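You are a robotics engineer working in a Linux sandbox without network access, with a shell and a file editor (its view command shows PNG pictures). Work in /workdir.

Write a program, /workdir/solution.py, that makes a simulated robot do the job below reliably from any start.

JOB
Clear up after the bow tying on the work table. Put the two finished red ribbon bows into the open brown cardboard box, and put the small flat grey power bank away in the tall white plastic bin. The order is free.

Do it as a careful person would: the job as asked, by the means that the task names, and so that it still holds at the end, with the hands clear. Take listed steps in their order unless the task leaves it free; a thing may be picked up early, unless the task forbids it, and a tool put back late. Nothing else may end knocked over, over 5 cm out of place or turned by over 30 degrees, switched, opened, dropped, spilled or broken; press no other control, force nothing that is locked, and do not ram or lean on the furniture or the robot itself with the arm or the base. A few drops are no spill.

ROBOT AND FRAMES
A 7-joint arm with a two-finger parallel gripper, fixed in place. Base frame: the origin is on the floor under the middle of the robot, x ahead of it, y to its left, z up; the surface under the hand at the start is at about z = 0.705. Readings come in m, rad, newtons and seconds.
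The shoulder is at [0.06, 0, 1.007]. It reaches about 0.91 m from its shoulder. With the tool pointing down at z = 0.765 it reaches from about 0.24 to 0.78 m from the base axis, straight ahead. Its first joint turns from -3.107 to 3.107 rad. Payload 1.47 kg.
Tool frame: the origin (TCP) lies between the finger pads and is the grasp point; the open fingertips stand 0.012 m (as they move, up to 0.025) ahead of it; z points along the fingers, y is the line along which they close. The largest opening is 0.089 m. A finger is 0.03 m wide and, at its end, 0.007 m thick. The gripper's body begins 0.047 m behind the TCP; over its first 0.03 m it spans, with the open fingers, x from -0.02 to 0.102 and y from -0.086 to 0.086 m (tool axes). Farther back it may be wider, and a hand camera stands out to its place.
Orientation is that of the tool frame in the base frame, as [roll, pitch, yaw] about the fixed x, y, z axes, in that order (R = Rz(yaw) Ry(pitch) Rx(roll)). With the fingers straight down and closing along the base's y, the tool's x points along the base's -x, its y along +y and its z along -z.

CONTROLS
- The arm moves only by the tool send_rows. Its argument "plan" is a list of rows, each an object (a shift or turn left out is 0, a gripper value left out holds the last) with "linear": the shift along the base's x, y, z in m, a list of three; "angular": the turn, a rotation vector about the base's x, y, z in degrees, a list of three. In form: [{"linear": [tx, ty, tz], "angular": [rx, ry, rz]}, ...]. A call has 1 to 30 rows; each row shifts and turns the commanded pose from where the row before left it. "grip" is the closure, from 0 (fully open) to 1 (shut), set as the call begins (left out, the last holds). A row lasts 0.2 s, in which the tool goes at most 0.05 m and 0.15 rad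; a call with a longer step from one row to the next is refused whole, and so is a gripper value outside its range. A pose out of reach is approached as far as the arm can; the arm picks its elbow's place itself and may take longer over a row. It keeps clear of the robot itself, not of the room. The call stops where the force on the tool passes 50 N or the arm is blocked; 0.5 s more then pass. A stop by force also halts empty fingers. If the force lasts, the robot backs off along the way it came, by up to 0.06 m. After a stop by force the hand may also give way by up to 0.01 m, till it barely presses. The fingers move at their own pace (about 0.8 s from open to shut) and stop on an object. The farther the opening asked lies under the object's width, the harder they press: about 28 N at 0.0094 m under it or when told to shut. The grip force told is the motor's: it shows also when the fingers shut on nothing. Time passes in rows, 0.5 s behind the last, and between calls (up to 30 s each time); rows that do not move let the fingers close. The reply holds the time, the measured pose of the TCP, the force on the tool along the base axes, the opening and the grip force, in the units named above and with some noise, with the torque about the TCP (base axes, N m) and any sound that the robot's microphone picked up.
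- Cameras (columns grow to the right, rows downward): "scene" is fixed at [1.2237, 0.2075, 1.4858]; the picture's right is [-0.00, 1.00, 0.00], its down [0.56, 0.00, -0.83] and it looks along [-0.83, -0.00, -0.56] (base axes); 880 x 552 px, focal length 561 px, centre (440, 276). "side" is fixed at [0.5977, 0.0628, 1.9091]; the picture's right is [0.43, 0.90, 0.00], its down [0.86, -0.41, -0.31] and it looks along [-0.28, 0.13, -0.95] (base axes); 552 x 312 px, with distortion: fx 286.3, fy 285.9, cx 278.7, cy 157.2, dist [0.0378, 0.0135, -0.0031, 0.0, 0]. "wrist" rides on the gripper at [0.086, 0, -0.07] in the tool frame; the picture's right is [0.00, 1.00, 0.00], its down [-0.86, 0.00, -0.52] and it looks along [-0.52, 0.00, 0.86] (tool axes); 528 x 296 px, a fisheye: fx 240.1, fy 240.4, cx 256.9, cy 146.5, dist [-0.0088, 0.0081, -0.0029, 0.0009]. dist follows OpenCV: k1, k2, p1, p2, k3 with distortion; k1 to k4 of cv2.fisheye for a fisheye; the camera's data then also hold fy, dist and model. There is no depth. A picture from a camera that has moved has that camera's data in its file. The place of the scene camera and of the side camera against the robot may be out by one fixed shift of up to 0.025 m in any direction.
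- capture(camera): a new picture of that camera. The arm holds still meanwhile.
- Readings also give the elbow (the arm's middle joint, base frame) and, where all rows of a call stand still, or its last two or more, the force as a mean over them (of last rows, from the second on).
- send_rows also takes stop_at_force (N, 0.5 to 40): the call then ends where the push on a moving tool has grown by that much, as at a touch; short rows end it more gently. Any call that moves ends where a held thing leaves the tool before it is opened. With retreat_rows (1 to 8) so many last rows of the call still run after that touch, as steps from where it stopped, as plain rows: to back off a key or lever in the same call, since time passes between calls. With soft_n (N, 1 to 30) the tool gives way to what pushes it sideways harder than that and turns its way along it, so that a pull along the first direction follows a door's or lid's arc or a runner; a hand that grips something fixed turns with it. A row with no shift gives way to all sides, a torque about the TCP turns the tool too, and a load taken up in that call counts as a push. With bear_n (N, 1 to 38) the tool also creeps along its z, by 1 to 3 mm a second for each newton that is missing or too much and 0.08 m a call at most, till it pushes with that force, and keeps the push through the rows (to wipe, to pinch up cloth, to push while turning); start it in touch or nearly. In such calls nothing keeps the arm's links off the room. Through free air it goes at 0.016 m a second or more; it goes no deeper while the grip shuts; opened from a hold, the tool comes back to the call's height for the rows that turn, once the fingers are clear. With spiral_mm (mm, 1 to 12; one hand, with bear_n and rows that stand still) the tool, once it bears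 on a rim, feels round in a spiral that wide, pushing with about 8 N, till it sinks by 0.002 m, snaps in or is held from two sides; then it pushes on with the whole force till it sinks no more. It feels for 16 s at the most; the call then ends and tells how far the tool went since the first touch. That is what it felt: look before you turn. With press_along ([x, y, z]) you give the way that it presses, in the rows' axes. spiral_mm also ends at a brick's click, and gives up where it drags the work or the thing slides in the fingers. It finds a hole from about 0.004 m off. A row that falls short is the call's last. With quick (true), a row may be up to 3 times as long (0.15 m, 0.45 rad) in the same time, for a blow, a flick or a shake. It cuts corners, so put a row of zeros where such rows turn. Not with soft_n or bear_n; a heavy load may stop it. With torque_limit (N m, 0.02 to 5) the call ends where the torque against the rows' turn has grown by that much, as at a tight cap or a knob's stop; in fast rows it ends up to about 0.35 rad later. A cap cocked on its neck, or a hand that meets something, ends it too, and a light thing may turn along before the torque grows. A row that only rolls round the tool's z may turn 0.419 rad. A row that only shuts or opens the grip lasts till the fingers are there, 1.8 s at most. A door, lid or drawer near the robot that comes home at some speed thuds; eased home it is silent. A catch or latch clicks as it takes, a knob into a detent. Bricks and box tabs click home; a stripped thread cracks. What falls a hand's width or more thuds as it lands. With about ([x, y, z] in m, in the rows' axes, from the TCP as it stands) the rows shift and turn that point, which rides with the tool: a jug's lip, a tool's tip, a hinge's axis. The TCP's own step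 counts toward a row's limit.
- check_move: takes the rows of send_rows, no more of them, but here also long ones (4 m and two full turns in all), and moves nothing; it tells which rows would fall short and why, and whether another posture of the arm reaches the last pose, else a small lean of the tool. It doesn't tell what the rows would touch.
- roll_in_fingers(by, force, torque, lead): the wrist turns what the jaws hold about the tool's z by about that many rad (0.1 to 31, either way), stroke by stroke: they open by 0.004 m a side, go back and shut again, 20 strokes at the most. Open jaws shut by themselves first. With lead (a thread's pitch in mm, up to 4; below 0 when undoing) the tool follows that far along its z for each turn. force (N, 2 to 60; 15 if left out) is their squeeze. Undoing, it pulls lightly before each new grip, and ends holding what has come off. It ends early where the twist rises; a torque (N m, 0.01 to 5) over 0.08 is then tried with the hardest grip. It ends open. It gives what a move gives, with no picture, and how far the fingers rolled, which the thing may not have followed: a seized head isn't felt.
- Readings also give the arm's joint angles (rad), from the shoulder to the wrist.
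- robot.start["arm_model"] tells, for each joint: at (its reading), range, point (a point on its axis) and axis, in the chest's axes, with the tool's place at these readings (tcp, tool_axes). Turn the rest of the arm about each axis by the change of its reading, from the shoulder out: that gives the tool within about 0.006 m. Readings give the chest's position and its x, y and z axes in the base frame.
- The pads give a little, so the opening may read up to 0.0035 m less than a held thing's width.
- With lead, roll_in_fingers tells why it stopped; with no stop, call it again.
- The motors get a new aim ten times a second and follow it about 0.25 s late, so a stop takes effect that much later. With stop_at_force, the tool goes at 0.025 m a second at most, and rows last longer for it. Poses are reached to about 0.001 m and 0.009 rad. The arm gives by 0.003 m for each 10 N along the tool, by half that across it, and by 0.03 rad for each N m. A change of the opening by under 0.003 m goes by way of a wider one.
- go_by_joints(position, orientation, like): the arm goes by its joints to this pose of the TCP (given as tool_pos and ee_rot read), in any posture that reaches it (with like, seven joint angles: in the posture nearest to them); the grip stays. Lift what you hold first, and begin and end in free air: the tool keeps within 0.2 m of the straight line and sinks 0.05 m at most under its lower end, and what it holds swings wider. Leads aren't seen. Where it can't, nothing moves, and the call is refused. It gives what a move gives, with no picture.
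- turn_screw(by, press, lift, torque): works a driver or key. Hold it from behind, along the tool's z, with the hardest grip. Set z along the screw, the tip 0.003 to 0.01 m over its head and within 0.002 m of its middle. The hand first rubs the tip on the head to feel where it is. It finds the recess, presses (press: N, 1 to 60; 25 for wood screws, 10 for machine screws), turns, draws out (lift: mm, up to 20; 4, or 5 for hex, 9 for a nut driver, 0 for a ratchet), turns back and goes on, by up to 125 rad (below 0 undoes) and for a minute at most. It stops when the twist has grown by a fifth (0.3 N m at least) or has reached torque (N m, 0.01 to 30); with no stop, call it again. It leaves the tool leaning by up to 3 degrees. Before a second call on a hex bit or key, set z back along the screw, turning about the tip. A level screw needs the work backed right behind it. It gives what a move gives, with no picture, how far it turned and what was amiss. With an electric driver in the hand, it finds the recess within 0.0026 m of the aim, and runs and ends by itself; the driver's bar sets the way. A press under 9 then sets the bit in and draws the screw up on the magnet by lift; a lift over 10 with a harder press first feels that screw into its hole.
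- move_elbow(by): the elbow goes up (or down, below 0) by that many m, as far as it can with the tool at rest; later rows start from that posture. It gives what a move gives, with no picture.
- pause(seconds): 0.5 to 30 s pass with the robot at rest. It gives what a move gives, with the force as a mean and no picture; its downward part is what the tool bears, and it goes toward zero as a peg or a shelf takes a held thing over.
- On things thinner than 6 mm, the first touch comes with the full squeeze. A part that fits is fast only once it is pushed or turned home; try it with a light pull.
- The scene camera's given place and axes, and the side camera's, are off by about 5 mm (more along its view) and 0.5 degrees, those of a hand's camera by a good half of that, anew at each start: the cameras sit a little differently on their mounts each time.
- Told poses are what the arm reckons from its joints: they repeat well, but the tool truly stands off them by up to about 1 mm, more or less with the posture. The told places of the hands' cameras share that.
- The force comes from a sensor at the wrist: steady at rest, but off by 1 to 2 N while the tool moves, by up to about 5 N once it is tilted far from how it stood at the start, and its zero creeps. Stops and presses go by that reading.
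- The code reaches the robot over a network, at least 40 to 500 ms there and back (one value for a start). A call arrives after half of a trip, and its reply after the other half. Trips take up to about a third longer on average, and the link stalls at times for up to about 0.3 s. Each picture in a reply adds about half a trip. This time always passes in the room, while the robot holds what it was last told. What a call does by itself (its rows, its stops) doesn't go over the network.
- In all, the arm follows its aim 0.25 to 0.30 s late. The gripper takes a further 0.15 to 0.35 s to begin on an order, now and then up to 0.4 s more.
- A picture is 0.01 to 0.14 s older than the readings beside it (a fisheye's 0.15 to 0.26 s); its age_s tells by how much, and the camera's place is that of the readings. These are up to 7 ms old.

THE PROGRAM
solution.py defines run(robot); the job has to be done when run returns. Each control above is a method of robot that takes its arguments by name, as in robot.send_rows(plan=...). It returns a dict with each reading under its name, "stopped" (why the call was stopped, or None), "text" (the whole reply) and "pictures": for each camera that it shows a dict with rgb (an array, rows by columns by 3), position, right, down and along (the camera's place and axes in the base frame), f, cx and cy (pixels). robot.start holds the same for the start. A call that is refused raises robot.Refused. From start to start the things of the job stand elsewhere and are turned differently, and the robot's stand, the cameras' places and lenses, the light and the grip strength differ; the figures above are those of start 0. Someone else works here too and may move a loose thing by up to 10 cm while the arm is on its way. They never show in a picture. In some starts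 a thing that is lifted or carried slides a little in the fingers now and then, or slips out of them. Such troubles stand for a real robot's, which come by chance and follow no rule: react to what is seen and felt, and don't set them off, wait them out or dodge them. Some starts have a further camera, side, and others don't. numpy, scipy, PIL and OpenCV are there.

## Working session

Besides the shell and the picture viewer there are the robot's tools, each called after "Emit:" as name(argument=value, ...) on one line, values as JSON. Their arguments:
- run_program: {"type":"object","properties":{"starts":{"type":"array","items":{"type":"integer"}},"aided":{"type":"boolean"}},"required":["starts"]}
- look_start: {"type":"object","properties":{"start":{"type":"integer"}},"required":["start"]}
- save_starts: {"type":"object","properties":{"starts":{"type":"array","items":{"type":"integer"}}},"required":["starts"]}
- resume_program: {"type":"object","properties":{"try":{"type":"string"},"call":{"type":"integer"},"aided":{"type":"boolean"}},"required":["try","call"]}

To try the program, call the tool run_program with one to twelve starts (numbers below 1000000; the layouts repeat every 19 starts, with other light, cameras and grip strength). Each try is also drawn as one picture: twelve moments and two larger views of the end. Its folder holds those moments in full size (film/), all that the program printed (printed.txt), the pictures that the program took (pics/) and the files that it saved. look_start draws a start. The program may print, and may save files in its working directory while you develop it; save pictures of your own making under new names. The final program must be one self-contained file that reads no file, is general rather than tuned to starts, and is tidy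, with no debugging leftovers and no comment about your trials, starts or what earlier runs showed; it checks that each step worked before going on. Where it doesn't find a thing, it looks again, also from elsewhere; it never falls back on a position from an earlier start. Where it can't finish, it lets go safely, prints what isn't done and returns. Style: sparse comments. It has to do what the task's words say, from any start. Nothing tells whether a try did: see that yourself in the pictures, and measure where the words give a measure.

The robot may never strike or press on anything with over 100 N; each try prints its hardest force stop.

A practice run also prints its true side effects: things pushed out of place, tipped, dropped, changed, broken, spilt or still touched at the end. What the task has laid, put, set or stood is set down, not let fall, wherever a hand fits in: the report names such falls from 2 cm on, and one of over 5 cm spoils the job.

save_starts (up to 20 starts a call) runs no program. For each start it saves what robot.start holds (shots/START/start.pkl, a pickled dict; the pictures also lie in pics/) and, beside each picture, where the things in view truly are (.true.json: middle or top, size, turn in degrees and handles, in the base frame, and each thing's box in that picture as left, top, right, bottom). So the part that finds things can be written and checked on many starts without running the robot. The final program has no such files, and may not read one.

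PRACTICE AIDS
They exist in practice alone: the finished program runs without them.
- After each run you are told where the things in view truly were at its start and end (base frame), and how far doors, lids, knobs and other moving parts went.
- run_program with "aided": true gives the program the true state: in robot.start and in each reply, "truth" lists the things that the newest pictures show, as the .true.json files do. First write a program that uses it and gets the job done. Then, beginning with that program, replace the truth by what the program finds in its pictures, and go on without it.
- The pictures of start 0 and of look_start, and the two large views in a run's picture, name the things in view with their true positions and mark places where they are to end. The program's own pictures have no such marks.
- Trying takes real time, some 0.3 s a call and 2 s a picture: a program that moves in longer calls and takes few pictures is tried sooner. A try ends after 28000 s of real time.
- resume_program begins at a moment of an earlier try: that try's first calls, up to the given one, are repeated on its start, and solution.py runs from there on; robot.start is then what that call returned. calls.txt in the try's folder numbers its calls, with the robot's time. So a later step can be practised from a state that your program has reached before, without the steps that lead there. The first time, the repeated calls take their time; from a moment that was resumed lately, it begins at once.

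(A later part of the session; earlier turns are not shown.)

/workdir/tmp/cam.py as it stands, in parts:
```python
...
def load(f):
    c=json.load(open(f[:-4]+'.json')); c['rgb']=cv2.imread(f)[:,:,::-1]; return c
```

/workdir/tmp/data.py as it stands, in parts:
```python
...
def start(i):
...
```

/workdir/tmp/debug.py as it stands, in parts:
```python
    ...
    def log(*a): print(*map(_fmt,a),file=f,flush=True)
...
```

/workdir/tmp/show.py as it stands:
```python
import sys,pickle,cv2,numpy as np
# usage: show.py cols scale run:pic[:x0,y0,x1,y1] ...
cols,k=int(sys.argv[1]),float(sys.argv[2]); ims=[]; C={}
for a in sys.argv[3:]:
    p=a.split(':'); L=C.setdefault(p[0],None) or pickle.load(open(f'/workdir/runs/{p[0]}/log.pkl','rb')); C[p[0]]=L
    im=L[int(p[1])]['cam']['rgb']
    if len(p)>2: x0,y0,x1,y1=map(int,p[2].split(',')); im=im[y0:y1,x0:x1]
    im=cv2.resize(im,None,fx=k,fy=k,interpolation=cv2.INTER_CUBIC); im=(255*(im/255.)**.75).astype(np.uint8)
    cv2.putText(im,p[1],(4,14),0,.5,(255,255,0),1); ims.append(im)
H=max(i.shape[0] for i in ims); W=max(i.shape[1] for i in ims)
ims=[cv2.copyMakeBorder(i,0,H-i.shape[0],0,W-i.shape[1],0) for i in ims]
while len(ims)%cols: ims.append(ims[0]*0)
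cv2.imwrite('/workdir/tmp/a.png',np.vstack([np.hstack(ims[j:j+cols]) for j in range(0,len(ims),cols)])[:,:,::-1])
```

Emit:
run_program(starts=[100,101,102,103,104,105,106,107,108,109,110,111], aided=true)

```text
start 100: the program ran to its end; ended at 200 s after 95 calls; force stops 0; side effects: none; picture: runs/023_start100/film.png
truly, at the start (base frame, m): ribbon bow middle [0.636, 0.187, 0.713], turned 96.0 degrees; small packing box middle [0.325, -0.005, 0.745], turned -168.0 degrees; ribbon bow middle [0.65, 0.28, 0.713], turned -94.0 degrees; grey power bank middle [0.35, 0.32, 0.715], turned 90.0 degrees; white plastic bin middle [0.37, 0.57, 0.84], turned 90.0 degrees
truly, at the end (base frame, m): ribbon bow middle [0.33, -0.054, 0.714], turned 103.0 degrees; small packing box middle [0.325, -0.005, 0.745], turned -168.0 degrees; ribbon bow middle [0.327, 0.047, 0.713], turned -81.0 degrees; grey power bank middle [0.381, 0.595, 0.724], turned 179.0 degrees; white plastic bin middle [0.371, 0.57, 0.84], turned 90.0 degrees
truly, parts that move: kitchen scale tare button slides from 0 (shut) to 2 (open) mm: -0 at the start, -0 to -0 on the way, -0 at the end; tally counter count key slides from 0 (shut) to 5 (open) mm: -0 at the start, -0 to -0 on the way, -0 at the end; tally counter clear key slides from 0 (shut) to 5 (open) mm: -0 at the start, -0 to -0 on the way, -0 at the end
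Done.

start 101: the program ran to its end; ended at 353 s after 161 calls; force stops 0; side effects: none; picture: runs/023_start101/film.png
truly, at the start (base frame, m): ribbon bow middle [0.636, 0.137, 0.713], turned 96.0 degrees; small packing box middle [0.432, 0.057, 0.745], turned 179.0 degrees; ribbon bow middle [0.65, 0.23, 0.713], turned -94.0 degrees; grey power bank middle [0.35, 0.27, 0.715], turned 90.0 degrees; white plastic bin middle [0.353, 0.496, 0.84], turned 3.0 degrees
truly, at the end (base frame, m): ribbon bow middle [0.423, 0.01, 0.713], turned 92.0 degrees; small packing box middle [0.432, 0.057, 0.745], turned 179.0 degrees; ribbon bow middle [0.442, 0.109, 0.714], turned -91.0 degrees; grey power bank middle [0.39, 0.498, 0.765], turned 31.0 degrees; white plastic bin middle [0.353, 0.496, 0.84], turned 3.0 degrees
truly, parts that move: kitchen scale tare button slides from 0 (shut) to 2 (open) mm: -0 at the start, -0 to -0 on the way, -0 at the end; tally counter count key slides from 0 (shut) to 5 (open) mm: -0 at the start, -0 to -0 on the way, -0 at the end; tally counter clear key slides from 0 (shut) to 5 (open) mm: -0 at the start, -0 to -0 on the way, -0 at the end
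Looking again: it slipped out of the fingers
Looking again: it slipped out of the fingers
Looking again: it slipped out of the fingers
Done.

start 102: the program ran to its end; ended at 200 s after 95 calls; force stops 0; side effects: none; picture: runs/023_start102/film.png
truly, at the start (base frame, m): ribbon bow middle [0.586, 0.137, 0.713], turned 96.0 degrees; small packing box middle [0.388, -0.093, 0.745], turned 135.0 degrees; ribbon bow middle [0.599, 0.23, 0.713], turned -94.0 degrees; grey power bank middle [0.3, 0.27, 0.715], turned 90.0 degrees; white plastic bin middle [0.32, 0.52, 0.84], turned 90.0 degrees
truly, at the end (base frame, m): small packing box middle [0.388, -0.093, 0.745], turned 135.0 degrees; ribbon bow middle [0.419, -0.072, 0.714], turned -136.0 degrees; grey power bank middle [0.318, 0.556, 0.765], turned -158.0 degrees; white plastic bin middle [0.32, 0.52, 0.84], turned 90.0 degrees
truly, parts that move: kitchen scale tare button slides from 0 (shut) to 2 (open) mm: -0 at the start, -0 to -0 on the way, -0 at the end; tally counter count key slides from 0 (shut) to 5 (open) mm: -0 at the start, -0 to -0 on the way, -0 at the end; tally counter clear key slides from 0 (shut) to 5 (open) mm: -0 at the start, -0 to -0 on the way, -0 at the end
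Done.

start 103: the program ran to its end; ended at 247 s after 95 calls; force stops 0; side effects: none; picture: runs/023_start103/film.png
truly, at the start (base frame, m): ribbon bow middle [0.636, 0.137, 0.713], turned 96.0 degrees; small packing box middle [0.347, -0.018, 0.745], turned 49.0 degrees; ribbon bow middle [0.649, 0.23, 0.713], turned -94.0 degrees; grey power bank middle [0.35, 0.27, 0.715], turned 90.0 degrees; white plastic bin middle [0.323, 0.548, 0.84], turned 92.0 degrees
truly, at the end (base frame, m): ribbon bow middle [0.394, -0.046, 0.713], turned -37.0 degrees; small packing box middle [0.347, -0.018, 0.745], turned 49.0 degrees; ribbon bow middle [0.299, 0.014, 0.714], turned 143.0 degrees; grey power bank middle [0.322, 0.584, 0.765], turned -157.0 degrees; white plastic bin middle [0.323, 0.548, 0.84], turned 92.0 degrees
truly, parts that move: kitchen scale tare button slides from 0 (shut) to 2 (open) mm: -0 at the start, -0 to -0 on the way, -0 at the end; tally counter count key slides from 0 (shut) to 5 (open) mm: -0 at the start, -0 to -0 on the way, -0 at the end; tally counter clear key slides from 0 (shut) to 5 (open) mm: -0 at the start, -0 to -0 on the way, -0 at the end
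Done.

start 104: the program ran to its end; ended at 449 s after 187 calls; force stops 0; side effects: none; picture: runs/023_start104/film.png
truly, at the start (base frame, m): ribbon bow middle [0.636, 0.087, 0.713], turned 96.0 degrees; small packing box middle [0.328, -0.173, 0.745], turned 9.0 degrees; ribbon bow middle [0.649, 0.18, 0.713], turned -94.0 degrees; grey power bank middle [0.35, 0.22, 0.715], turned 90.0 degrees; white plastic bin middle [0.375, 0.484, 0.84], turned -70.0 degrees
truly, at the end (base frame, m): ribbon bow middle [0.328, -0.223, 0.713], turned 99.0 degrees; small packing box middle [0.328, -0.173, 0.745], turned 9.0 degrees; ribbon bow middle [0.331, -0.125, 0.713], turned -84.0 degrees; grey power bank middle [0.392, 0.442, 0.765], turned 61.0 degrees; white plastic bin middle [0.375, 0.484, 0.84], turned -70.0 degrees
truly, parts that move: kitchen scale tare button slides from 0 (shut) to 2 (open) mm: -0 at the start, -0 to -0 on the way, -0 at the end; tally counter count key slides from 0 (shut) to 5 (open) mm: -0 at the start, -0 to -0 on the way, -0 at the end; tally counter clear key slides from 0 (shut) to 5 (open) mm: -0 at the start, -0 to -0 on the way, -0 at the end
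Looking again: it slipped out of the fingers
Looking again: it slipped out of the fingers
Looking again: it slipped out of the fingers
Looking again: it slipped out of the fingers
Done.

start 105: the program ran to its end; ended at 685 s after 243 calls; force stops 0; side effects: none; picture: runs/023_start105/film.png
truly, at the start (base frame, m): ribbon bow middle [0.586, 0.087, 0.713], turned 96.0 degrees; small packing box middle [0.404, -0.168, 0.745], turned 155.0 degrees; ribbon bow middle [0.6, 0.18, 0.713], turned -94.0 degrees; grey power bank middle [0.3, 0.22, 0.715], turned 90.0 degrees; white plastic bin middle [0.316, 0.656, 0.84], turned 67.0 degrees
truly, at the end (base frame, m): ribbon bow middle [0.374, -0.211, 0.713], turned 65.0 degrees; small packing box middle [0.404, -0.168, 0.745], turned 155.0 degrees; ribbon bow middle [0.433, -0.127, 0.714], turned -113.0 degrees; grey power bank middle [0.702, 0.425, 0.732], turned 161.0 degrees; white plastic bin middle [0.316, 0.656, 0.84], turned 67.0 degrees
truly, parts that move: kitchen scale tare button slides from 0 (shut) to 2 (open) mm: -0 at the start, -0 to -0 on the way, -0 at the end; tally counter count key slides from 0 (shut) to 5 (open) mm: -0 at the start, -0 to -0 on the way, -0 at the end; tally counter clear key slides from 0 (shut) to 5 (open) mm: -0 at the start, -0 to -0 on the way, -0 at the end
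Looking again: it slipped out of the fingers
Looking again: it slipped out of the fingers
Looking again: there is no room to take the power bank
Looking again: there is no room to take the power bank
Looking again: there is no room to take the power bank
Looking again: a pose was out of reach
Looking again: a pose was out of reach
Looking again: a pose was out of reach
Looking again: a pose was out of reach
Looking again: a pose was out of reach
Looking again: a pose was out of reach
Looking again: a pose was out of reach
Not done: the power bank is not in the bin

start 106: the program ran to its end; ended at 201 s after 95 calls; force stops 0; side effects: none; picture: runs/023_start106/film.png
truly, at the start (base frame, m): ribbon bow middle [0.636, 0.187, 0.713], turned 96.0 degrees; small packing box middle [0.335, 0.059, 0.745], turned -24.0 degrees; ribbon bow middle [0.65, 0.28, 0.713], turned -94.0 degrees; grey power bank middle [0.35, 0.32, 0.715], turned 90.0 degrees; white plastic bin middle [0.355, 0.564, 0.84], turned 62.0 degrees
truly, at the end (base frame, m): ribbon bow middle [0.306, 0.012, 0.713], turned 69.0 degrees; small packing box middle [0.335, 0.059, 0.745], turned -24.0 degrees; ribbon bow middle [0.361, 0.097, 0.713], turned -111.0 degrees; grey power bank middle [0.372, 0.595, 0.765], turned -38.0 degrees; white plastic bin middle [0.355, 0.564, 0.84], turned 62.0 degrees
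truly, parts that move: kitchen scale tare button slides from 0 (shut) to 2 (open) mm: -0 at the start, -0 to -0 on the way, -0 at the end; tally counter count key slides from 0 (shut) to 5 (open) mm: -0 at the start, -0 to -0 on the way, -0 at the end; tally counter clear key slides from 0 (shut) to 5 (open) mm: -0 at the start, -0 to -0 on the way, -0 at the end
Done.

start 107: the program ran to its end; ended at 218 s after 95 calls; force stops 0; side effects: none; picture: runs/023_start107/film.png
truly, at the start (base frame, m): small packing box middle [0.365, 0.005, 0.745], turned 142.0 degrees; grey power bank middle [0.35, 0.27, 0.715], turned 90.0 degrees; white plastic bin middle [0.343, 0.73, 0.84], turned 68.0 degrees
truly, at the end (base frame, m): small packing box middle [0.365, 0.005, 0.745], turned 142.0 degrees; grey power bank middle [0.361, 0.758, 0.765], turned 106.0 degrees; white plastic bin middle [0.343, 0.73, 0.84], turned 68.0 degrees
truly, parts that move: tally counter count key slides from 0 (shut) to 5 (open) mm: -0 at the start, -0 to -0 on the way, -0 at the end; kitchen scale tare button slides from 0 (shut) to 2 (open) mm: -0 at the start, -0 to -0 on the way, -0 at the end; tally counter clear key slides from 0 (shut) to 5 (open) mm: -0 at the start, -0 to -0 on the way, -0 at the end
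Done.

start 108: the program ran to its end; ended at 203 s after 95 calls; force stops 0; side effects: none; picture: runs/023_start108/film.png
truly, at the start (base frame, m): ribbon bow middle [0.636, 0.137, 0.713], turned 96.0 degrees; small packing box middle [0.388, -0.072, 0.745], turned 176.0 degrees; grey power bank middle [0.35, 0.27, 0.715], turned 90.0 degrees; white plastic bin middle [0.409, 0.583, 0.84], turned 88.0 degrees
truly, at the end (base frame, m): ribbon bow middle [0.378, -0.127, 0.714], turned 88.0 degrees; small packing box middle [0.388, -0.072, 0.745], turned 176.0 degrees; ribbon bow middle [0.401, -0.021, 0.714], turned -92.0 degrees; grey power bank middle [0.412, 0.621, 0.765], turned -164.0 degrees; white plastic bin middle [0.409, 0.583, 0.84], turned 88.0 degrees
truly, parts that move: kitchen scale tare button slides from 0 (shut) to 2 (open) mm: -0 at the start, -0 to -0 on the way, -0 at the end; tally counter count key slides from 0 (shut) to 5 (open) mm: -0 at the start, -0 to -0 on the way, -0 at the end
Done.

start 109: the program ran to its end; ended at 397 s after 158 calls; force stops 0; side effects: none; picture: runs/023_start109/film.png
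truly, at the start (base frame, m): ribbon bow middle [0.586, 0.187, 0.713], turned 96.0 degrees; small packing box middle [0.306, 0.074, 0.745], turned -139.0 degrees; ribbon bow middle [0.599, 0.28, 0.713], turned -94.0 degrees; grey power bank middle [0.3, 0.32, 0.715], turned 90.0 degrees; white plastic bin middle [0.284, 0.598, 0.84], turned 76.0 degrees
truly, at the end (base frame, m): ribbon bow middle [0.338, 0.029, 0.714], turned 130.0 degrees; small packing box middle [0.306, 0.074, 0.745], turned -139.0 degrees; ribbon bow middle [0.282, 0.121, 0.713], turned -51.0 degrees; grey power bank middle [0.295, 0.631, 0.765], turned -37.0 degrees; white plastic bin middle [0.284, 0.598, 0.84], turned 76.0 degrees
truly, parts that move: kitchen scale tare button slides from 0 (shut) to 2 (open) mm: -0 at the start, -0 to -0 on the way, -0 at the end; tally counter count key slides from 0 (shut) to 5 (open) mm: -0 at the start, -0 to -0 on the way, -0 at the end; tally counter clear key slides from 0 (shut) to 5 (open) mm: -0 at the start, -0 to -0 on the way, -0 at the end
Looking again: the grip missed the knot
Looking again: the grip missed the knot
Looking again: it slipped out of the fingers
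Done.

start 110: the program ran to its end; ended at 209 s after 95 calls; force stops 0; side effects: none; picture: runs/023_start110/film.png
truly, at the start (base frame, m): ribbon bow middle [0.636, 0.137, 0.713], turned 96.0 degrees; small packing box middle [0.378, 0.02, 0.745], turned -139.0 degrees; ribbon bow middle [0.65, 0.23, 0.713], turned -94.0 degrees; grey power bank middle [0.35, 0.27, 0.715], turned 90.0 degrees; white plastic bin middle [0.353, 0.656, 0.84], turned -105.0 degrees
truly, at the end (base frame, m): ribbon bow middle [0.341, 0.055, 0.714], turned 130.0 degrees; small packing box middle [0.378, 0.02, 0.745], turned -139.0 degrees; ribbon bow middle [0.42, -0.014, 0.713], turned -52.0 degrees; grey power bank middle [0.342, 0.606, 0.765], turned -144.0 degrees; white plastic bin middle [0.353, 0.656, 0.84], turned -105.0 degrees
truly, parts that move: kitchen scale tare button slides from 0 (shut) to 2 (open) mm: -0 at the start, -0 to -0 on the way, -0 at the end; tally counter count key slides from 0 (shut) to 5 (open) mm: -0 at the start, -0 to -0 on the way, -0 at the end; tally counter clear key slides from 0 (shut) to 5 (open) mm: -0 at the start, -0 to -0 on the way, -0 at the end
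Done.

start 111: the program ran to its end; ended at 236 s after 95 calls; force stops 0; side effects: none; picture: runs/023_start111/film.png
truly, at the start (base frame, m): ribbon bow middle [0.636, 0.137, 0.713], turned 96.0 degrees; small packing box middle [0.405, -0.147, 0.745], turned 175.0 degrees; ribbon bow middle [0.649, 0.23, 0.713], turned -94.0 degrees; grey power bank middle [0.35, 0.27, 0.715], turned 90.0 degrees; white plastic bin middle [0.342, 0.574, 0.84], turned 69.0 degrees
truly, at the end (base frame, m): ribbon bow middle [0.394, -0.195, 0.713], turned 88.0 degrees; small packing box middle [0.405, -0.147, 0.745], turned 175.0 degrees; ribbon bow middle [0.417, -0.095, 0.714], turned -95.0 degrees; grey power bank middle [0.352, 0.608, 0.765], turned -28.0 degrees; white plastic bin middle [0.342, 0.574, 0.84], turned 69.0 degrees
truly, parts that move: kitchen scale tare button slides from 0 (shut) to 2 (open) mm: -0 at the start, -0 to -0 on the way, -0 at the end; tally counter count key slides from 0 (shut) to 5 (open) mm: -0 at the start, -0 to -0 on the way, -0 at the end
Done.
```

```bash
cd /workdir && cat > tmp/cl.sh <<'E'
#!/bin/sh
sed -e 's/ bow([^)]*)//g' -e 's/ box([^)]*)//' -e 's/ bin([^)]*)//' -e 's/, /,/g' -e 's/stopped in row \([0-9]*\): the force.*/TOUCH r\1/' -e 's/stopped in row \([0-9]*\): the held.*/LEFT r\1/' -e 's/ q \[[^]]*\]//' -e 's/ el[01]\.[0-9]*//' | cut -c1-${1:-150}
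E
chmod +x tmp/cl.sh; for d in runs/018* runs/021* runs/023*; do grep -B1 "held thing left" $d/log.txt | grep -v "^--" | tmp/cl.sh 110 | sed "s/^/${d#runs\/} /" | awk '/LEFT/{print} !/LEFT/{print "     prev:",$0}' | sed -e 's/ F \[[^]]*\]//' ; done | cut -c1-120
```

```text
     prev: 018_start41  72 t164 n1 [0.383,0.396,0.809] h29 p12 w0.0201 g20  
018_start41  73 t166 n9 [0.382,0.396,0.886] h29 p12 w0.0099 g0 LEFT r9
     prev: 018_start44  86 t212 n1 [0.353,0.271,0.809] h105 p12 w0.0200 g26  
018_start44  87 t215 n9 [0.353,0.272,0.889] h105 p12 w0.0101 g0 LEFT r9
     prev: 018_start44  187 t458 n1 [0.438,0.253,0.808] h-14 p12 w0.0200 g28  
018_start44  188 t460 n9 [0.438,0.253,0.886] h-14 p12 w0.0095 g0 LEFT r9
     prev: 018_start44  205 t506 n9 [0.442,0.252,0.888] h165 p12 w0.0200 g27  
018_start44  206 t510 n17 [0.326,0.391,1.152] h-180 p12 w0.0101 g0 LEFT r12
     prev: 018_start50  80 t204 n1 [0.426,0.418,0.82] h14 p22 w0.0200 g27  
018_start50  81 t207 n9 [0.425,0.418,0.896] h14 p22 w0.0100 g0 LEFT r9
     prev: 021_start50  68 t176 n9 [0.349,0.294,0.813] h90 p-35 w0.0559 g27  
021_start50  69 t179 n18 [0.408,0.359,0.826] h99 p19 w0.0459 g0 LEFT r12
     prev: 021_start50  112 PIC 31 bank(0.453 0.347 0.761 y-48.0 t90)
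021_start50  113 t287 n9 [0.444,0.338,0.895] h44 p22 w0.0100 g0 LEFT r9
     prev: 021_start53  73 PIC 19 bank(0.437 0.395 0.761 y103.0 t90)
021_start53  74 t162 n9 [0.435,0.395,0.884] h13 p12 w0.0099 g0 LEFT r9
     prev: 021_start54  73 PIC 19 bank(0.349 0.270 0.761 y-124.0 t90)
021_start54  74 t165 n9 [0.351,0.268,0.889] h121 p12 w0.0092 g0 LEFT r9
     prev: 021_start54  104 PIC 27 bank(0.435 0.300 0.761 y105.0 t90)
021_start54  105 t240 n9 [0.43,0.298,0.887] h15 p12 w0.0099 g0 LEFT r9
     prev: 023_start101  60 t118 n1 [0.35,0.27,0.729] h90 p-0 w0.0560 g27  
023_start101  61 t120 n9 [0.35,0.27,0.804] h90 p0 w0.0459 g0 LEFT r9
     prev: 023_start101  90 t181 n1 [0.459,0.315,0.732] h150 p35 w0.0560 g28  
023_start101  91 t184 n9 [0.46,0.315,0.812] h149 p35 w0.0456 g0 LEFT r9
     prev: 023_start101  108 t224 n9 [0.438,0.306,0.812] h4 p45 w0.0560 g28  
023_start101  109 t228 n18 [0.359,0.277,0.838] h0 p-44 w0.0451 g0 LEFT r18
     prev: 023_start104  73 t154 n1 [0.35,0.144,0.733] h-90 p-35 w0.0559 g24  
023_start104  74 t157 n9 [0.349,0.144,0.813] h-90 p-35 w0.0460 g0 LEFT r9
     prev: 023_start104  92 t208 n1 [0.35,0.128,0.732] h83 p45 w0.0559 g24  
023_start104  93 t210 n9 [0.349,0.128,0.811] h83 p45 w0.0460 g0 LEFT r9
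     prev: 023_start104  112 t260 n9 [0.358,0.122,0.812] h87 p25 w0.0559 g24  
023_start104  113 t263 n23 [0.366,0.135,0.874] h58 p-19 w0.0460 g0 LEFT r14
     prev: 023_start104 RETRY in move_bank it slipped out of the fingers
023_start104  133 t316 n10 [0.373,0.155,0.812] h72 p-25 w0.0455 g0 LEFT r1
     prev: 023_start105  76 PIC 20 bank(0.388 0.370 0.761 y-74.0 t90)
023_start105  77 t172 n9 [0.384,0.369,0.885] h15 p12 w0.0099 g0 LEFT r9
     prev: 023_start105 sag 0.001
023_start105  103 t239 n18 [0.35,0.514,1.122] h46 p23 w0.0099 g0 LEFT r14
     prev: 023_start109  96 t240 n1 [0.301,0.318,0.731] h90 p12 w0.0560 g26  
023_start109  97 t243 n9 [0.301,0.319,0.81] h90 p12 w0.0460 g0 LEFT r9
```

```bash
cd /workdir && echo 105; awk '/plan_stand_up/{f=1} f{print} /RETRY in plan_stand/{exit}' runs/023_start105/log.txt | grep -v "n1 \[" | tmp/cl.sh | sed -e 's/ F \[[^]]*\]//' | tail -48; echo 100; tail -22 runs/023_start100/log.txt | tmp/cl.sh
```

```text
105
 82 t185 n15 [0.325,0.425,1.18] h58 p31 w0.0888 g0  
 83 PIC 22 bank(0.386 0.368 0.761 y105.0 t90)
identify BIN(0.316 0.656 67 s0.74) BOX(0.400 -0.161 66 s0.81) END(0.385 0.366 16 s0.80) [] boxed 0.9288 mount [0.001,-0.003,-0.001]
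 84 t197 n23 [0.404,-0.24,1.201] h-35 p31 w0.0888 g0  
 85 PIC 23 bank(0.386 0.368 0.761 y105.0 t90)
identify BIN(0.316 0.657 66 s0.73) BOX(0.401 -0.162 66 s0.71) END(0.385 0.366 16 s0.80) [] boxed 1.662 mount [0.001,-0.003,-0.001]
 86 t212 n21 [0.424,0.299,0.931] h80 p31 w0.0888 g0  
 87 PIC 24 bank(0.386 0.368 0.761 y105.0 t90)
 88 t214 n7 [0.325,0.316,0.931] h80 p31 w0.0888 g0  
 89 PIC 25 bank(0.386 0.368 0.761 y105.0 t90)
confirm_bank END(0.386 0.367 15 s0.86)
 91 t219 n14 [0.299,0.616,1.14] h66 p31 w0.0888 g0  
 92 PIC 26 bank(0.386 0.368 0.761 y105.0 t90)
sight BIN(0.316 0.655 68 s0.64) shift 0.005874
plan_top_grip Grip(0 12 -0.003 0.808 0.05)
 93 t224 n15 [0.383,0.366,0.878] h15 p12 w0.0888 g0  
 95 PIC 27 bank(0.386 0.368 0.761 y105.0 t90)
sight END(0.385 0.368 16 s0.84) shift 0.001685
 96 t227 n5 [0.382,0.366,0.868] h16 p12 w0.0501 g0  
 97 t231 n13 [0.382,0.367,0.808] h16 p12 w0.0501 g0  
 98 PIC 28 bank(0.386 0.368 0.761 y105.0 t90)
sight END(0.385 0.367 16 s0.79) shift 0.0005805
surround done
 100 PIC 29 bank(0.386 0.368 0.761 y104.0 t90)
 101 t235 n9 [0.382,0.368,0.888] h16 p12 w0.0201 g27  
 102 PIC 30 bank(0.386 0.369 0.841 y96.0 t90)
sag 0.001
 103 t239 n18 [0.35,0.514,1.122] h46 p23 w0.0099 g0 LEFT r14
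RETRY in lower_into_bin it slipped out of the fingers
RETRY in move_bank it slipped out of the fingers
recover done
 105 t245 n17 [0.438,0.033,1.199] h5 p31 w0.0885 g0  
 106 PIC 31 bank(0.702 0.425 0.732 y161.0 t6)
 107 t249 n15 [0.324,0.424,1.18] h58 p31 w0.0885 g0  
 108 PIC 32 bank(0.702 0.425 0.732 y161.0 t6)
identify BIN(0.315 0.655 67 s0.75) BOX(0.399 -0.164 66 s0.76) FLAT(0.705 0.429 157 s0.70) [] boxed 0.9 mount [0.001,-0.003,-0.001]
 109 t259 n23 [0.404,-0.241,1.2] h-35 p31 w0.0885 g0  
 110 PIC 33 bank(0.702 0.425 0.732 y161.0 t6)
identify BIN(0.315 0.655 67 s0.75) BOX(0.402 -0.163 68 s0.72) FLAT(0.705 0.429 157 s0.71) [] boxed 1.642 mount [0.001,-0.003,-0.001]
 111 t272 n23 [0.691,0.352,0.93] h40 p31 w0.0885 g0  
 112 PIC 34 bank(0.702 0.425 0.732 y161.0 t6)
 113 t274 n7 [0.626,0.428,0.93] h40 p31 w0.0885 g0  
 114 PIC 35 bank(0.702 0.425 0.732 y161.0 t6)
confirm_bank FLAT(0.701 0.425 160 s0.76)
 116 t280 n15 [0.297,0.614,1.14] h67 p31 w0.0885 g0  
 117 PIC 36 bank(0.702 0.425 0.732 y161.0 t6)
sight BIN(0.316 0.655 68 s0.66) shift 0.002509
RETRY in plan_stand_up there is no room to take the power bank
100
find BIN(0.371 0.572 90 s0.98)
 81 t170 n30 [0.372,0.586,0.948] h90 p12 F [0.2,0.1,-1.5] w0.0200 g26  
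 82 t173 n14 [0.372,0.608,0.885] h90 p12 F [0.3,0.5,-1.7] w0.0200 g26  
 83 t175 n7 [0.372,0.608,0.854] h90 p12 F [0.3,0.4,-1.6] w0.0200 g26  
 84 t177 n30 [0.372,0.608,0.848] h90 p12 F [0.1,0.4,-1.4] w0.0200 g26 TOUCH r7
 85 t178 n1 [0.372,0.608,0.849] h90 p12 F [0.4,0.2,0.9] w0.0324 g0  
 86 t185 n30 [0.371,0.528,1.14] h90 p26 F [0.1,0.3,-0.3] w0.0324 g0  
 87 t187 n5 [0.371,0.529,1.163] h90 p32 F [0.0,0.1,-0.2] w0.0324 g0  
lower_into_bin done
 88 t189 n1 [0.371,0.529,1.162] h90 p32 F [0.4,0.3,-0.1] w0.0888 g0  
 89 t190 n5 [0.372,0.527,1.14] h90 p31 F [0.3,0.4,-0.2] w0.0888 g0  
 90 PIC 23 bank(0.381 0.595 0.724 y179.0 t176)
sight BIN(0.372 0.572 90 s0.65) shift 0.0009
change 0.007604
move_bank done
recover done
 91 t191 n1 [0.371,0.527,1.14] h90 p31 F [0.1,0.4,-0.1] w0.0888 g0  
 92 t196 n18 [0.439,0.033,1.2] h5 p31 F [0.5,0.4,-0.3] w0.0888 g0  
 93 PIC 24 bank(0.381 0.595 0.724 y179.0 t176)
 94 t199 n15 [0.325,0.425,1.18] h58 p31 F [0.2,0.0,0.1] w0.0888 g0  
 95 PIC 25 bank(0.381 0.595 0.724 y179.0 t176)
identify BIN(0.373 0.573 88 s0.70) BOX(0.330 -0.001 102 s0.79) None [] boxed 1.515 mount [0.003,-0.003,-0.002]
```

```bash
cd /workdir && grep "^sag" runs/023_start100/log.txt; sed -e 's/ box([^)]*)//' -e 's/ bin([^)]*)//' -e 's/ bank([^)]*)//' -e 's/, /,/g' -e 's/ q \[[^]]*\]//' -e 's/ el[01]\.[0-9]*//' runs/023_start109/log.txt | awk '{print} /plan_stand_up/{exit}' | cut -c1-130 | sed -n '6,100p' | grep -v "p31\|recover\|table_in"
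```

```text
sag 0.021
 6 PIC 1 bow(0.586 0.187 0.713 y96.0 t0) bow(0.599 0.280 0.713 y-94.0 t0)
identify BIN(0.284 0.598 77 s0.67) BOX(0.302 0.070 131 s0.76) FLAT(0.299 0.318 90 s0.89) [bow(0.584 0.184 276 s1.29),bow(0.596 0.2
 7 t23 n17 [0.584,0.184,0.811] h96 p0 F [-0.2,-0.1,0.0] w0.0888 g0  
 8 t25 n1 [0.584,0.184,0.811] h96 p-0 F [-0.2,-0.2,0.0] w0.0400 g0  
 9 PIC 2 bow(0.586 0.187 0.713 y96.0 t0) bow(0.599 0.280 0.713 y-94.0 t0)
sight bow(0.588 0.185 276 s1.23) shift 0.004123
 10 t28 n5 [0.588,0.184,0.801] h96 p-0 F [0.0,-0.3,0.0] w0.0400 g0  
 11 t32 n13 [0.588,0.185,0.741] h96 p-0 F [0.1,-0.2,0.2] w0.0400 g0  
 12 PIC 3 bow(0.586 0.187 0.713 y96.0 t0) bow(0.599 0.280 0.713 y-94.0 t0)
sight bow(0.587 0.187 276 s1.02) shift 0.002236
surround done
 13 t35 n5 [0.588,0.185,0.741] h96 p-0 F [-0.2,-0.2,0.2] w0.0400 g0  
 14 t36 n1 [0.588,0.185,0.741] h96 p-0 F [0.0,-0.2,0.0] w0.0188 g0  
 15 t38 n5 [0.588,0.185,0.74] h96 p0 F [0.1,0.3,2.5] w0.0192 g0  
 16 t40 n5 [0.588,0.185,0.741] h96 p-0 F [0.1,0.1,0.3] w0.0192 g0  
 17 t46 n1 [0.588,0.185,0.741] h96 p0 F [0.1,0.2,2.3] w0.0100 g0  
 18 t48 n1 [0.588,0.185,0.74] h96 p0 F [0.1,0.1,0.0] w0.0400 g0  
RETRY in move_bow the grip missed the knot
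 19 t51 n10 [0.588,0.185,0.821] h96 p0 F [0.3,-0.3,-0.1] w0.0400 g0  
 20 t53 n1 [0.588,0.185,0.82] h96 p0 F [0.1,-0.2,0.0] w0.0884 g0  
 22 PIC 4 bow(0.589 0.187 0.713 y95.0 t0) bow(0.600 0.281 0.713 y-94.0 t0)
 24 PIC 5 bow(0.589 0.187 0.713 y95.0 t0) bow(0.600 0.281 0.713 y-94.0 t0)
identify BIN(0.284 0.598 77 s0.66) BOX(0.303 0.070 131 s0.77) FLAT(0.300 0.318 90 s0.89) [bow(0.586 0.184 276 s1.28),bow(0.598 0.2
 25 t72 n17 [0.586,0.184,0.811] h96 p0 F [0.1,0.0,0.2] w0.0884 g0  
 26 t74 n1 [0.586,0.184,0.812] h96 p0 F [0.0,-0.1,0.1] w0.0400 g0  
 27 PIC 6 bow(0.589 0.187 0.713 y95.0 t0) bow(0.600 0.281 0.713 y-94.0 t0)
sight bow(0.590 0.185 276 s1.23) shift 0.004123
 28 t76 n5 [0.59,0.185,0.8] h96 p0 F [0.0,0.1,0.1] w0.0400 g0  
 29 t80 n13 [0.591,0.185,0.741] h96 p0 F [0.1,0.1,0.1] w0.0400 g0  
 30 PIC 7 bow(0.589 0.187 0.713 y95.0 t0) bow(0.600 0.281 0.713 y-94.0 t0)
sight bow(0.590 0.186 276 s1.03) shift 0.001
surround done
 31 t83 n5 [0.59,0.185,0.741] h96 p0 F [0.2,0.0,0.2] w0.0400 g0  
 32 t85 n1 [0.59,0.185,0.741] h96 p0 F [0.2,0.0,0.0] w0.0192 g0  
 33 t87 n5 [0.59,0.185,0.74] h96 p0 F [0.0,-0.1,2.6] w0.0192 g0  
 34 t89 n5 [0.59,0.185,0.74] h96 p0 F [0.0,0.0,0.2] w0.0192 g0  
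 35 t95 n1 [0.59,0.185,0.741] h96 p0 F [0.4,0.3,2.1] w0.0100 g0  
 36 t96 n1 [0.59,0.185,0.74] h96 p0 F [0.1,-0.1,-0.2] w0.0400 g0  
RETRY in move_bow the grip missed the knot
 37 t99 n10 [0.59,0.185,0.821] h96 p0 F [0.3,0.1,-0.5] w0.0400 g0  
 38 t101 n1 [0.59,0.185,0.82] h96 p0 F [0.1,0.1,-0.4] w0.0888 g0  
 40 PIC 8 bow(0.592 0.187 0.713 y95.0 t0) bow(0.601 0.281 0.713 y-94.0 t0)
 42 PIC 9 bow(0.592 0.187 0.713 y95.0 t0) bow(0.601 0.281 0.713 y-94.0 t0)
identify BIN(0.284 0.598 77 s0.66) BOX(0.302 0.070 131 s0.77) FLAT(0.300 0.319 90 s0.89) [bow(0.590 0.184 276 s1.28),bow(0.598 0.2
 43 t120 n17 [0.59,0.184,0.81] h96 p-0 F [0.0,-0.1,-0.2] w0.0888 g0  
 44 t122 n1 [0.59,0.184,0.81] h96 p-0 F [0.0,0.0,-0.1] w0.0404 g0  
 45 PIC 10 bow(0.592 0.187 0.713 y95.0 t0) bow(0.601 0.281 0.713 y-94.0 t0)
sight bow(0.593 0.185 276 s1.22) shift 0.003162
 46 t124 n5 [0.593,0.185,0.8] h96 p0 F [0.0,0.1,0.1] w0.0404 g0  
 47 t128 n13 [0.593,0.185,0.74] h96 p0 F [-0.1,0.1,-0.2] w0.0404 g0  
 48 PIC 11 bow(0.592 0.187 0.713 y95.0 t0) bow(0.601 0.281 0.713 y-94.0 t0)
sight bow(0.593 0.186 276 s1.02) shift 0.001
surround done
 49 t131 n5 [0.593,0.185,0.74] h96 p0 F [0.1,0.2,-0.1] w0.0404 g0  
 50 t133 n1 [0.593,0.185,0.74] h96 p0 F [0.0,0.2,-0.2] w0.0196 g0  
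 51 t135 n5 [0.593,0.185,0.738] h96 p0 F [-0.3,0.1,-0.3] w0.0196 g0  
 52 t136 n1 [0.593,0.185,0.738] h96 p0 F [0.0,-0.1,-0.3] w0.0128 g6  
 53 t139 n9 [0.593,0.184,0.829] h96 p0 F [-0.1,-0.1,-0.3] w0.0128 g6  
 54 t143 n14 [0.349,0.043,0.909] h131 p-0 F [0.2,0.2,-0.1] w0.0128 g6  
 55 PIC 12 bow(0.349 0.045 0.884 y131.0 t1) bow(0.601 0.281 0.713 y-94.0 t0)
sight BOX(0.310 0.074 131 s0.72) shift 0.009934
 56 t147 n12 [0.358,0.047,0.809] h131 p-0 F [0.0,0.0,-0.2] w0.0128 g6  
 57 PIC 13 bow(0.357 0.048 0.784 y131.0 t1) bow(0.601 0.281 0.713 y-94.0 t0)
 58 t152 n13 [0.339,0.029,0.752] h131 p-0 F [0.1,0.1,0.0] w0.0128 g6  
 59 PIC 14 bow(0.338 0.031 0.727 y131.0 t1) bow(0.601 0.281 0.713 y-94.0 t0)
 60 t154 n1 [0.338,0.03,0.752] h131 p-0 F [0.0,0.3,0.0] w0.0296 g0  
 61 t157 n13 [0.339,0.029,0.872] h131 p-0 F [-0.2,-0.1,-0.2] w0.0296 g0  
move_bow done
 62 t162 n14 [0.598,0.282,0.809] h88 p0 F [0.0,-0.1,-0.4] w0.0296 g0  
 63 t163 n1 [0.598,0.282,0.809] h88 p0 F [0.0,0.2,-0.2] w0.0404 g0  
 64 PIC 15 bow(0.338 0.029 0.714 y130.0 t1) bow(0.601 0.281 0.713 y-94.0 t0)
sight bow(0.602 0.282 88 s1.24) shift 0.004
 65 t166 n5 [0.602,0.282,0.801] h88 p0 F [-0.1,0.2,-0.1] w0.0404 g0  
 66 t170 n13 [0.602,0.282,0.741] h88 p0 F [0.1,0.0,-0.1] w0.0404 g0  
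 67 PIC 16 bow(0.338 0.029 0.714 y130.0 t1) bow(0.601 0.281 0.713 y-94.0 t0)
sight bow(0.602 0.284 88 s1.04) shift 0.002
surround done
 68 t173 n5 [0.602,0.282,0.741] h88 p0 F [-0.1,-0.1,-0.3] w0.0404 g0  
 69 t174 n1 [0.602,0.282,0.741] h88 p0 F [-0.2,-0.1,-0.1] w0.0184 g0  
 70 t176 n5 [0.602,0.282,0.739] h88 p0 F [-0.3,-0.2,-0.1] w0.0184 g0  
 71 t178 n1 [0.602,0.282,0.739] h88 p0 F [0.0,-0.1,-0.1] w0.0128 g6  
 72 t181 n9 [0.602,0.282,0.829] h88 p0 F [-0.1,0.1,-0.4] w0.0128 g6  
 73 t185 n17 [0.262,0.102,0.909] h131 p0 F [0.1,0.1,-0.4] w0.0132 g6  
 74 PIC 17 bow(0.338 0.029 0.714 y130.0 t1) bow(0.264 0.100 0.883 y-49.0 t0)
sight BOX(0.310 0.075 131 s0.81) shift 0.0009351
 75 t189 n11 [0.262,0.102,0.808] h131 p0 F [-0.1,0.0,-0.1] w0.0132 g6  
```

```bash
cd /workdir && grep -A4 "^plan_stand_up" runs/023_start105/log.txt | tail -32 | grep -v "RETRY\|^--" | sed -e 's/ bow([^)]*)//g' -e 's/ box([^)]*)//' -e 's/ bin([^)]*)//' -e 's/, /,/g' | cut -c1-230 | head -12; python tmp/show.py 2 1 023_start105:{32,34}
```

```text
plan_stand_up Grip(0 -35 0.025 0.732 0.08) [0.392,0.352,0.786,105.0,55.0] END(0.388 0.369 195 s1.00)
 56 t128 n18 [0.298,0.243,0.802] h89 p-35 F [0.5,0.3,0.0] w0.0888 g0 el1.27 q [14,21,44,128,-31,73,-10]  
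 57 t130 n1 [0.298,0.243,0.802] h89 p-35 F [0.5,0.4,-0.1] w0.0801 g0 el1.27 q [14,20,44,128,-31,73,-10]  
 58 PIC 16 bank(0.300 0.220 0.715 y90.0 t0)
sight FLAT(0.300 0.217 90 s0.77) shift 0.003726
```

View /workdir/tmp/a.png

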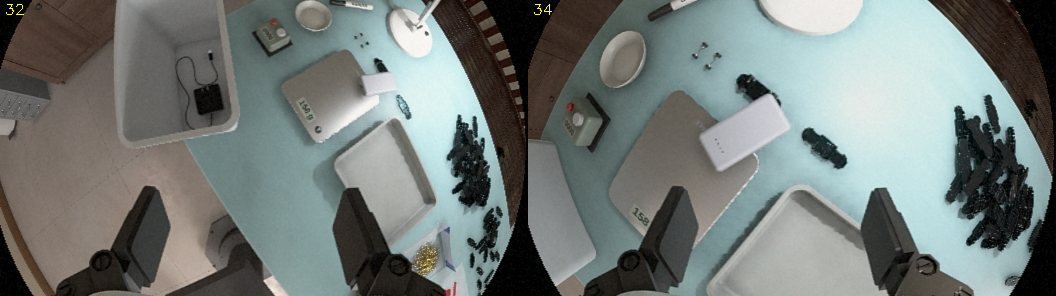

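```bash
cd /workdir && grep -B2 "out of\|reach" runs/023_start105/log.txt | sed -e 's/ bow([^)]*)//g' -e 's/ box([^)]*)//' -e 's/ bin([^)]*)//' -e 's/, /,/g' | cut -c1-260 | head -12; awk '/PIC 49/{f=1} f{print; n++} n>14{exit}' runs/023_start105/log.txt | sed -e 's/ bow([^)]*)//g' -e 's/ box([^)]*)//' -e 's/ bin([^)]*)//' -e 's/, /,/g' | cut -c1-200
```

```text
 76 PIC 20 bank(0.388 0.370 0.761 y-74.0 t90)
 77 t172 n9 [0.384,0.369,0.885] h15 p12 F [0.0,0.2,0.6] w0.0099 g0 el1.19 q [-48,-51,89,125,57,57,-3] stopped in row 9: the held thing left the tool; the commanded pose is now the measured one 
RETRY in move_bank it slipped out of the fingers
--
sag 0.001
 103 t239 n18 [0.35,0.514,1.122] h46 p23 F [-0.9,0.6,-0.7] w0.0099 g0 el1.29 q [28,6,36,94,-12,60,22] stopped in row 14: the held thing left the tool; the commanded pose is now the measured one 
RETRY in lower_into_bin it slipped out of the fingers
RETRY in move_bank it slipped out of the fingers
--
 157 t408 n1 [0.627,0.431,0.93] h40 p31 F [0.4,0.6,0.2] w0.0885 g0 el1.17 q [171,-51,-116,89,-65,43,32]  
 158 t410 n15 [0.494,0.535,1.022] h52 p31 F [0.9,0.5,0.3] w0.0885 g0 el1.15 q [175,-60,-89,88,-78,65,36]  [row 7 (row 7: joint 1 at its end (1 is at the shoulder); short by 0.027 m and 0.035 rad)]
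RETRY in move_bank a pose was out of reach
 148 PIC 49 bank(0.702 0.425 0.732 y161.0 t6)
 149 t378 n15 [0.325,0.424,1.18] h58 p31 F [0.5,0.4,0.1] w0.0885 g0 el1.30 q [98,-22,-32,112,-18,56,12]  
 150 PIC 50 bank(0.702 0.425 0.732 y161.0 t6)
identify BIN(0.316 0.656 68 s0.74) BOX(0.399 -0.164 65 s0.74) FLAT(0.705 0.430 157 s0.69) [] boxed 0.9128 mount [0.001,-0.003,-0.001]
 151 t389 n23 [0.404,-0.241,1.2] h-35 p31 F [0.6,0.5,-0.2] w0.0885 g0 el1.22 q [37,-51,-38,116,-48,81,36]  
 152 PIC 51 bank(0.702 0.425 0.732 y161.0 t6)
identify BIN(0.316 0.656 68 s0.74) BOX(0.402 -0.163 67 s0.73) FLAT(0.705 0.431 158 s0.68) [] boxed 1.606 mount [0.001,-0.003,-0.001]
 153 t403 n24 [0.692,0.354,0.93] h40 p31 F [0.4,0.6,0.6] w0.0885 g0 el1.16 q [163,-54,-115,85,-61,43,20]  
 154 PIC 52 bank(0.702 0.425 0.732 y161.0 t6)
 155 t406 n7 [0.627,0.431,0.93] h40 p31 F [0.3,0.4,0.2] w0.0885 g0 el1.17 q [171,-51,-116,89,-65,43,32]  
 156 PIC 53 bank(0.702 0.425 0.732 y161.0 t6)
confirm_bank FLAT(0.701 0.425 160 s0.76)
 157 t408 n1 [0.627,0.431,0.93] h40 p31 F [0.4,0.6,0.2] w0.0885 g0 el1.17 q [171,-51,-116,89,-65,43,32]  
 158 t410 n15 [0.494,0.535,1.022] h52 p31 F [0.9,0.5,0.3] w0.0885 g0 el1.15 q [175,-60,-89,88,-78,65,36]  [row 7 (row 7: joint 1 at its end (1 is at the shoulder); short by 0.027 m and 0.035 rad)]
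RETRY in move_bank a pose was out of reach
```

```bash
cd /workdir && python - <<'E'
import re,glob,numpy as np
for d in sorted(glob.glob('runs/02[13]*')):
    rows=[(eval(m[1]),float(m[2]),eval(m[3])) for m in re.finditer(r't\d+ n\d+ (\[.*?\]) h.*? el(\S+) q (\[.*?\])',open(d+'/log.txt').read())]
    q=np.array([r[2] for r in rows]); el=np.array([r[1] for r in rows])
    v0=[r[2][:3] for r in rows if np.linalg.norm(np.array(r[0])-[.438,.033,1.2])<.01]
    print(d[5:],'elbow min %.2f'%el.min(),'J1',q[:,0].min(),q[:,0].max(),'J3',q[:,2].min(),q[:,2].max(),'J5',q[:,4].min(),q[:,4].max(),'J7',q[:,6].min(),q[:,6].max(),str(v0[:5]).replace(' ',''))
import pickle
s=pickle.load(open('shots/0/start.pkl','rb')); print([np.degrees(j['range']).round().tolist() for j in s['arm_model']['joints']] if 'joints' in s['arm_model'] else s['arm_model'])
E
grep -m1 "0.438, 0.033, 1.2" runs/023_start100/log.txt
```

```text
021_start40 elbow min 1.14 J1 -26 77 J3 -44 47 J5 -22 96 J7 -153 23 [[20,-40,-9],[20,-40,-9],[-5,-40,6],[-26,-43,18]]
021_start41 elbow min 1.15 J1 -25 60 J3 -23 64 J5 -25 53 J7 -140 139 [[6,-39,-1],[6,-39,-1],[14,-40,-5],[14,-40,-5],[8,-40,-2]]
021_start42 elbow min 1.13 J1 -57 33 J3 -1 107 J5 -40 112 J7 -157 33 [[-5,-40,6],[-5,-40,6],[-15,-41,12],[-32,-44,21]]
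021_start44 elbow min 1.11 J1 -89 70 J3 -17 147 J5 -59 11 J7 -120 96 [[14,-40,-6],[14,-40,-6],[5,-40,0],[-89,66,147]]
021_start48 elbow min 1.08 J1 -84 50 J3 -25 122 J5 -38 72 J7 -144 12 [[5,-40,0],[5,-40,0],[-4,-40,6],[-45,-48,27]]
021_start50 elbow min 1.08 J1 -56 68 J3 -18 76 J5 -68 36 J7 -111 148 [[12,-40,-4],[12,-40,-4],[3,-40,1],[-30,-43,20],[5,-40,0]]
021_start51 elbow min 1.15 J1 10 99 J3 -50 19 J5 -31 98 J7 -149 16 [[34,-43,-17],[34,-43,-17],[23,-41,-11],[10,-39,-3]]
021_start52 elbow min 1.17 J1 -28 41 J3 0 65 J5 -94 27 J7 -146 14 [[-5,-40,6],[-5,-40,6],[-20,-42,14],[-18,-41,14]]
021_start53 elbow min 1.13 J1 -129 67 J3 -16 155 J5 -41 43 J7 -137 34 [[13,-40,-5],[13,-40,-5],[-6,-40,6],[-129,47,155],[-116,52,150]]
021_start54 elbow min 1.14 J1 -124 53 J3 -10 154 J5 -35 94 J7 -150 50 [[0,-40,3],[0,-40,3],[-20,-42,15],[-27,-43,19],[-44,-48,26]]
021_start55 elbow min 1.18 J1 -21 39 J3 -1 45 J5 -85 22 J7 -146 -5 [[-5,-40,6],[-5,-40,6],[-12,-40,10],[-13,-41,11]]
021_start56 elbow min 1.08 J1 -116 59 J3 -15 150 J5 -47 66 J7 -141 32 [[4,-40,1],[4,-40,1],[2,-40,2],[-116,51,150]]
023_start100 elbow min 1.14 J1 -21 55 J3 -12 47 J5 -22 98 J7 -148 28 [[1,-40,2],[1,-40,2],[-16,-41,13],[-21,-42,15]]
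023_start101 elbow min 1.14 J1 -114 43 J3 -1 150 J5 -77 39 J7 -143 85 [[-3,-40,5],[-3,-40,5],[-13,-41,11],[-19,-42,14],[-35,-45,23]]
023_start102 elbow min 1.20 J1 -5 62 J3 -23 31 J5 -12 107 J7 -155 14 [[8,-40,-2],[8,-40,-2],[2,-40,2],[-5,-40,6]]
023_start103 elbow min 1.16 J1 10 74 J3 -38 13 J5 -14 99 J7 -148 52 [[17,-40,-7],[17,-40,-7],[26,-41,-13],[19,-40,-8]]
023_start104 elbow min 1.17 J1 -58 69 J3 -38 70 J5 -41 89 J7 -165 54 [[13,-41,-4],[13,-40,-5],[-10,-40,9],[-23,-42,16],[-44,-48,26]]
023_start105 elbow min 1.07 J1 -54 175 J3 -116 101 J5 -94 69 J7 -143 57 [[-1,-40,4],[-1,-40,4],[-10,-41,9],[-45,-48,27],[4,-40,0]]
023_start106 elbow min 1.08 J1 20 105 J3 -49 14 J5 -38 92 J7 -128 20 [[41,-44,-21],[41,-44,-21],[36,-43,-18],[20,-40,-9]]
023_start107 elbow min 1.07 J1 -111 84 J3 -41 149 J5 -44 68 J7 -143 36 [[25,-41,-12],[20,-40,-9],[-111,54,149]]
023_start108 elbow min 1.14 J1 -19 51 J3 -14 42 J5 -21 94 J7 -151 21 [[5,-40,0],[5,-40,0],[-9,-40,8],[-19,-41,14]]
023_start109 elbow min 1.16 J1 -73 60 J3 0 131 J5 -20 136 J7 -162 7 [[6,-39,0],[5,-40,0],[-3,-40,5],[-11,-40,10],[-28,-43,19]]
023_start110 elbow min 1.09 J1 -89 65 J3 -12 139 J5 -43 48 J7 -134 12 [[11,-40,-4],[11,-40,-4],[-14,-41,11],[-38,-46,24]]
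023_start111 elbow min 1.12 J1 -111 35 J3 11 62 J5 -36 95 J7 -151 128 [[-38,-46,24],[-49,-50,29],[-19,-41,14]]
{'at': [0.57666, -0.06353, 0.00209, 1.31999, 0.0, 1.88565, -2.56267], 'range': [[-3.05433, 3.05433], [-2.02458, 2.05949], [-3.05433, 3.05433], [-0.05236, 3.15905], [-3.05433, 3.05433], [-1.65806, 3.10669], [-3.05433, 3.05433]], 'point': [[0.06, 0.0, 0.0], [0.06, 0.0, 0.0], [0.0444, -0.0102, 0.2924], [0.0883, 0.0185, 0.2957], [0.3409, 0.1836, 0.4754], [0.3409, 0.1836, 0.4754], [0.4044, 0.2251, 0.3783]], 'axis': [[0.0, 0.0, 1.0], [-0.5452, 0.8383, 0.0], [-0.0533, -0.0346, 0.998], [-0.547, 0.8372, -0.0001], [0.7961, 0.5202, 0.3092], [-0.547, 0.8372, -0.0001], [-0.0003, -0.0004, -1.0]], 'slides': [False, False, False, False, False, False, False], 'tcp': [0.4044, 0.225, 0.2285], 'tool_axes': [[-1.0, 0.0003, 0.0003], [0.0003, 1.0, -0.0004], [-0.0003, -0.0004, -1.0]]}
 2 t7 n30 [0.438, 0.033, 1.201] h5 p31 F [-0.2, 0.2, -0.1] w0.0888 g0 el1.27 q [1,-40,2,125,3,64,-3]  
```

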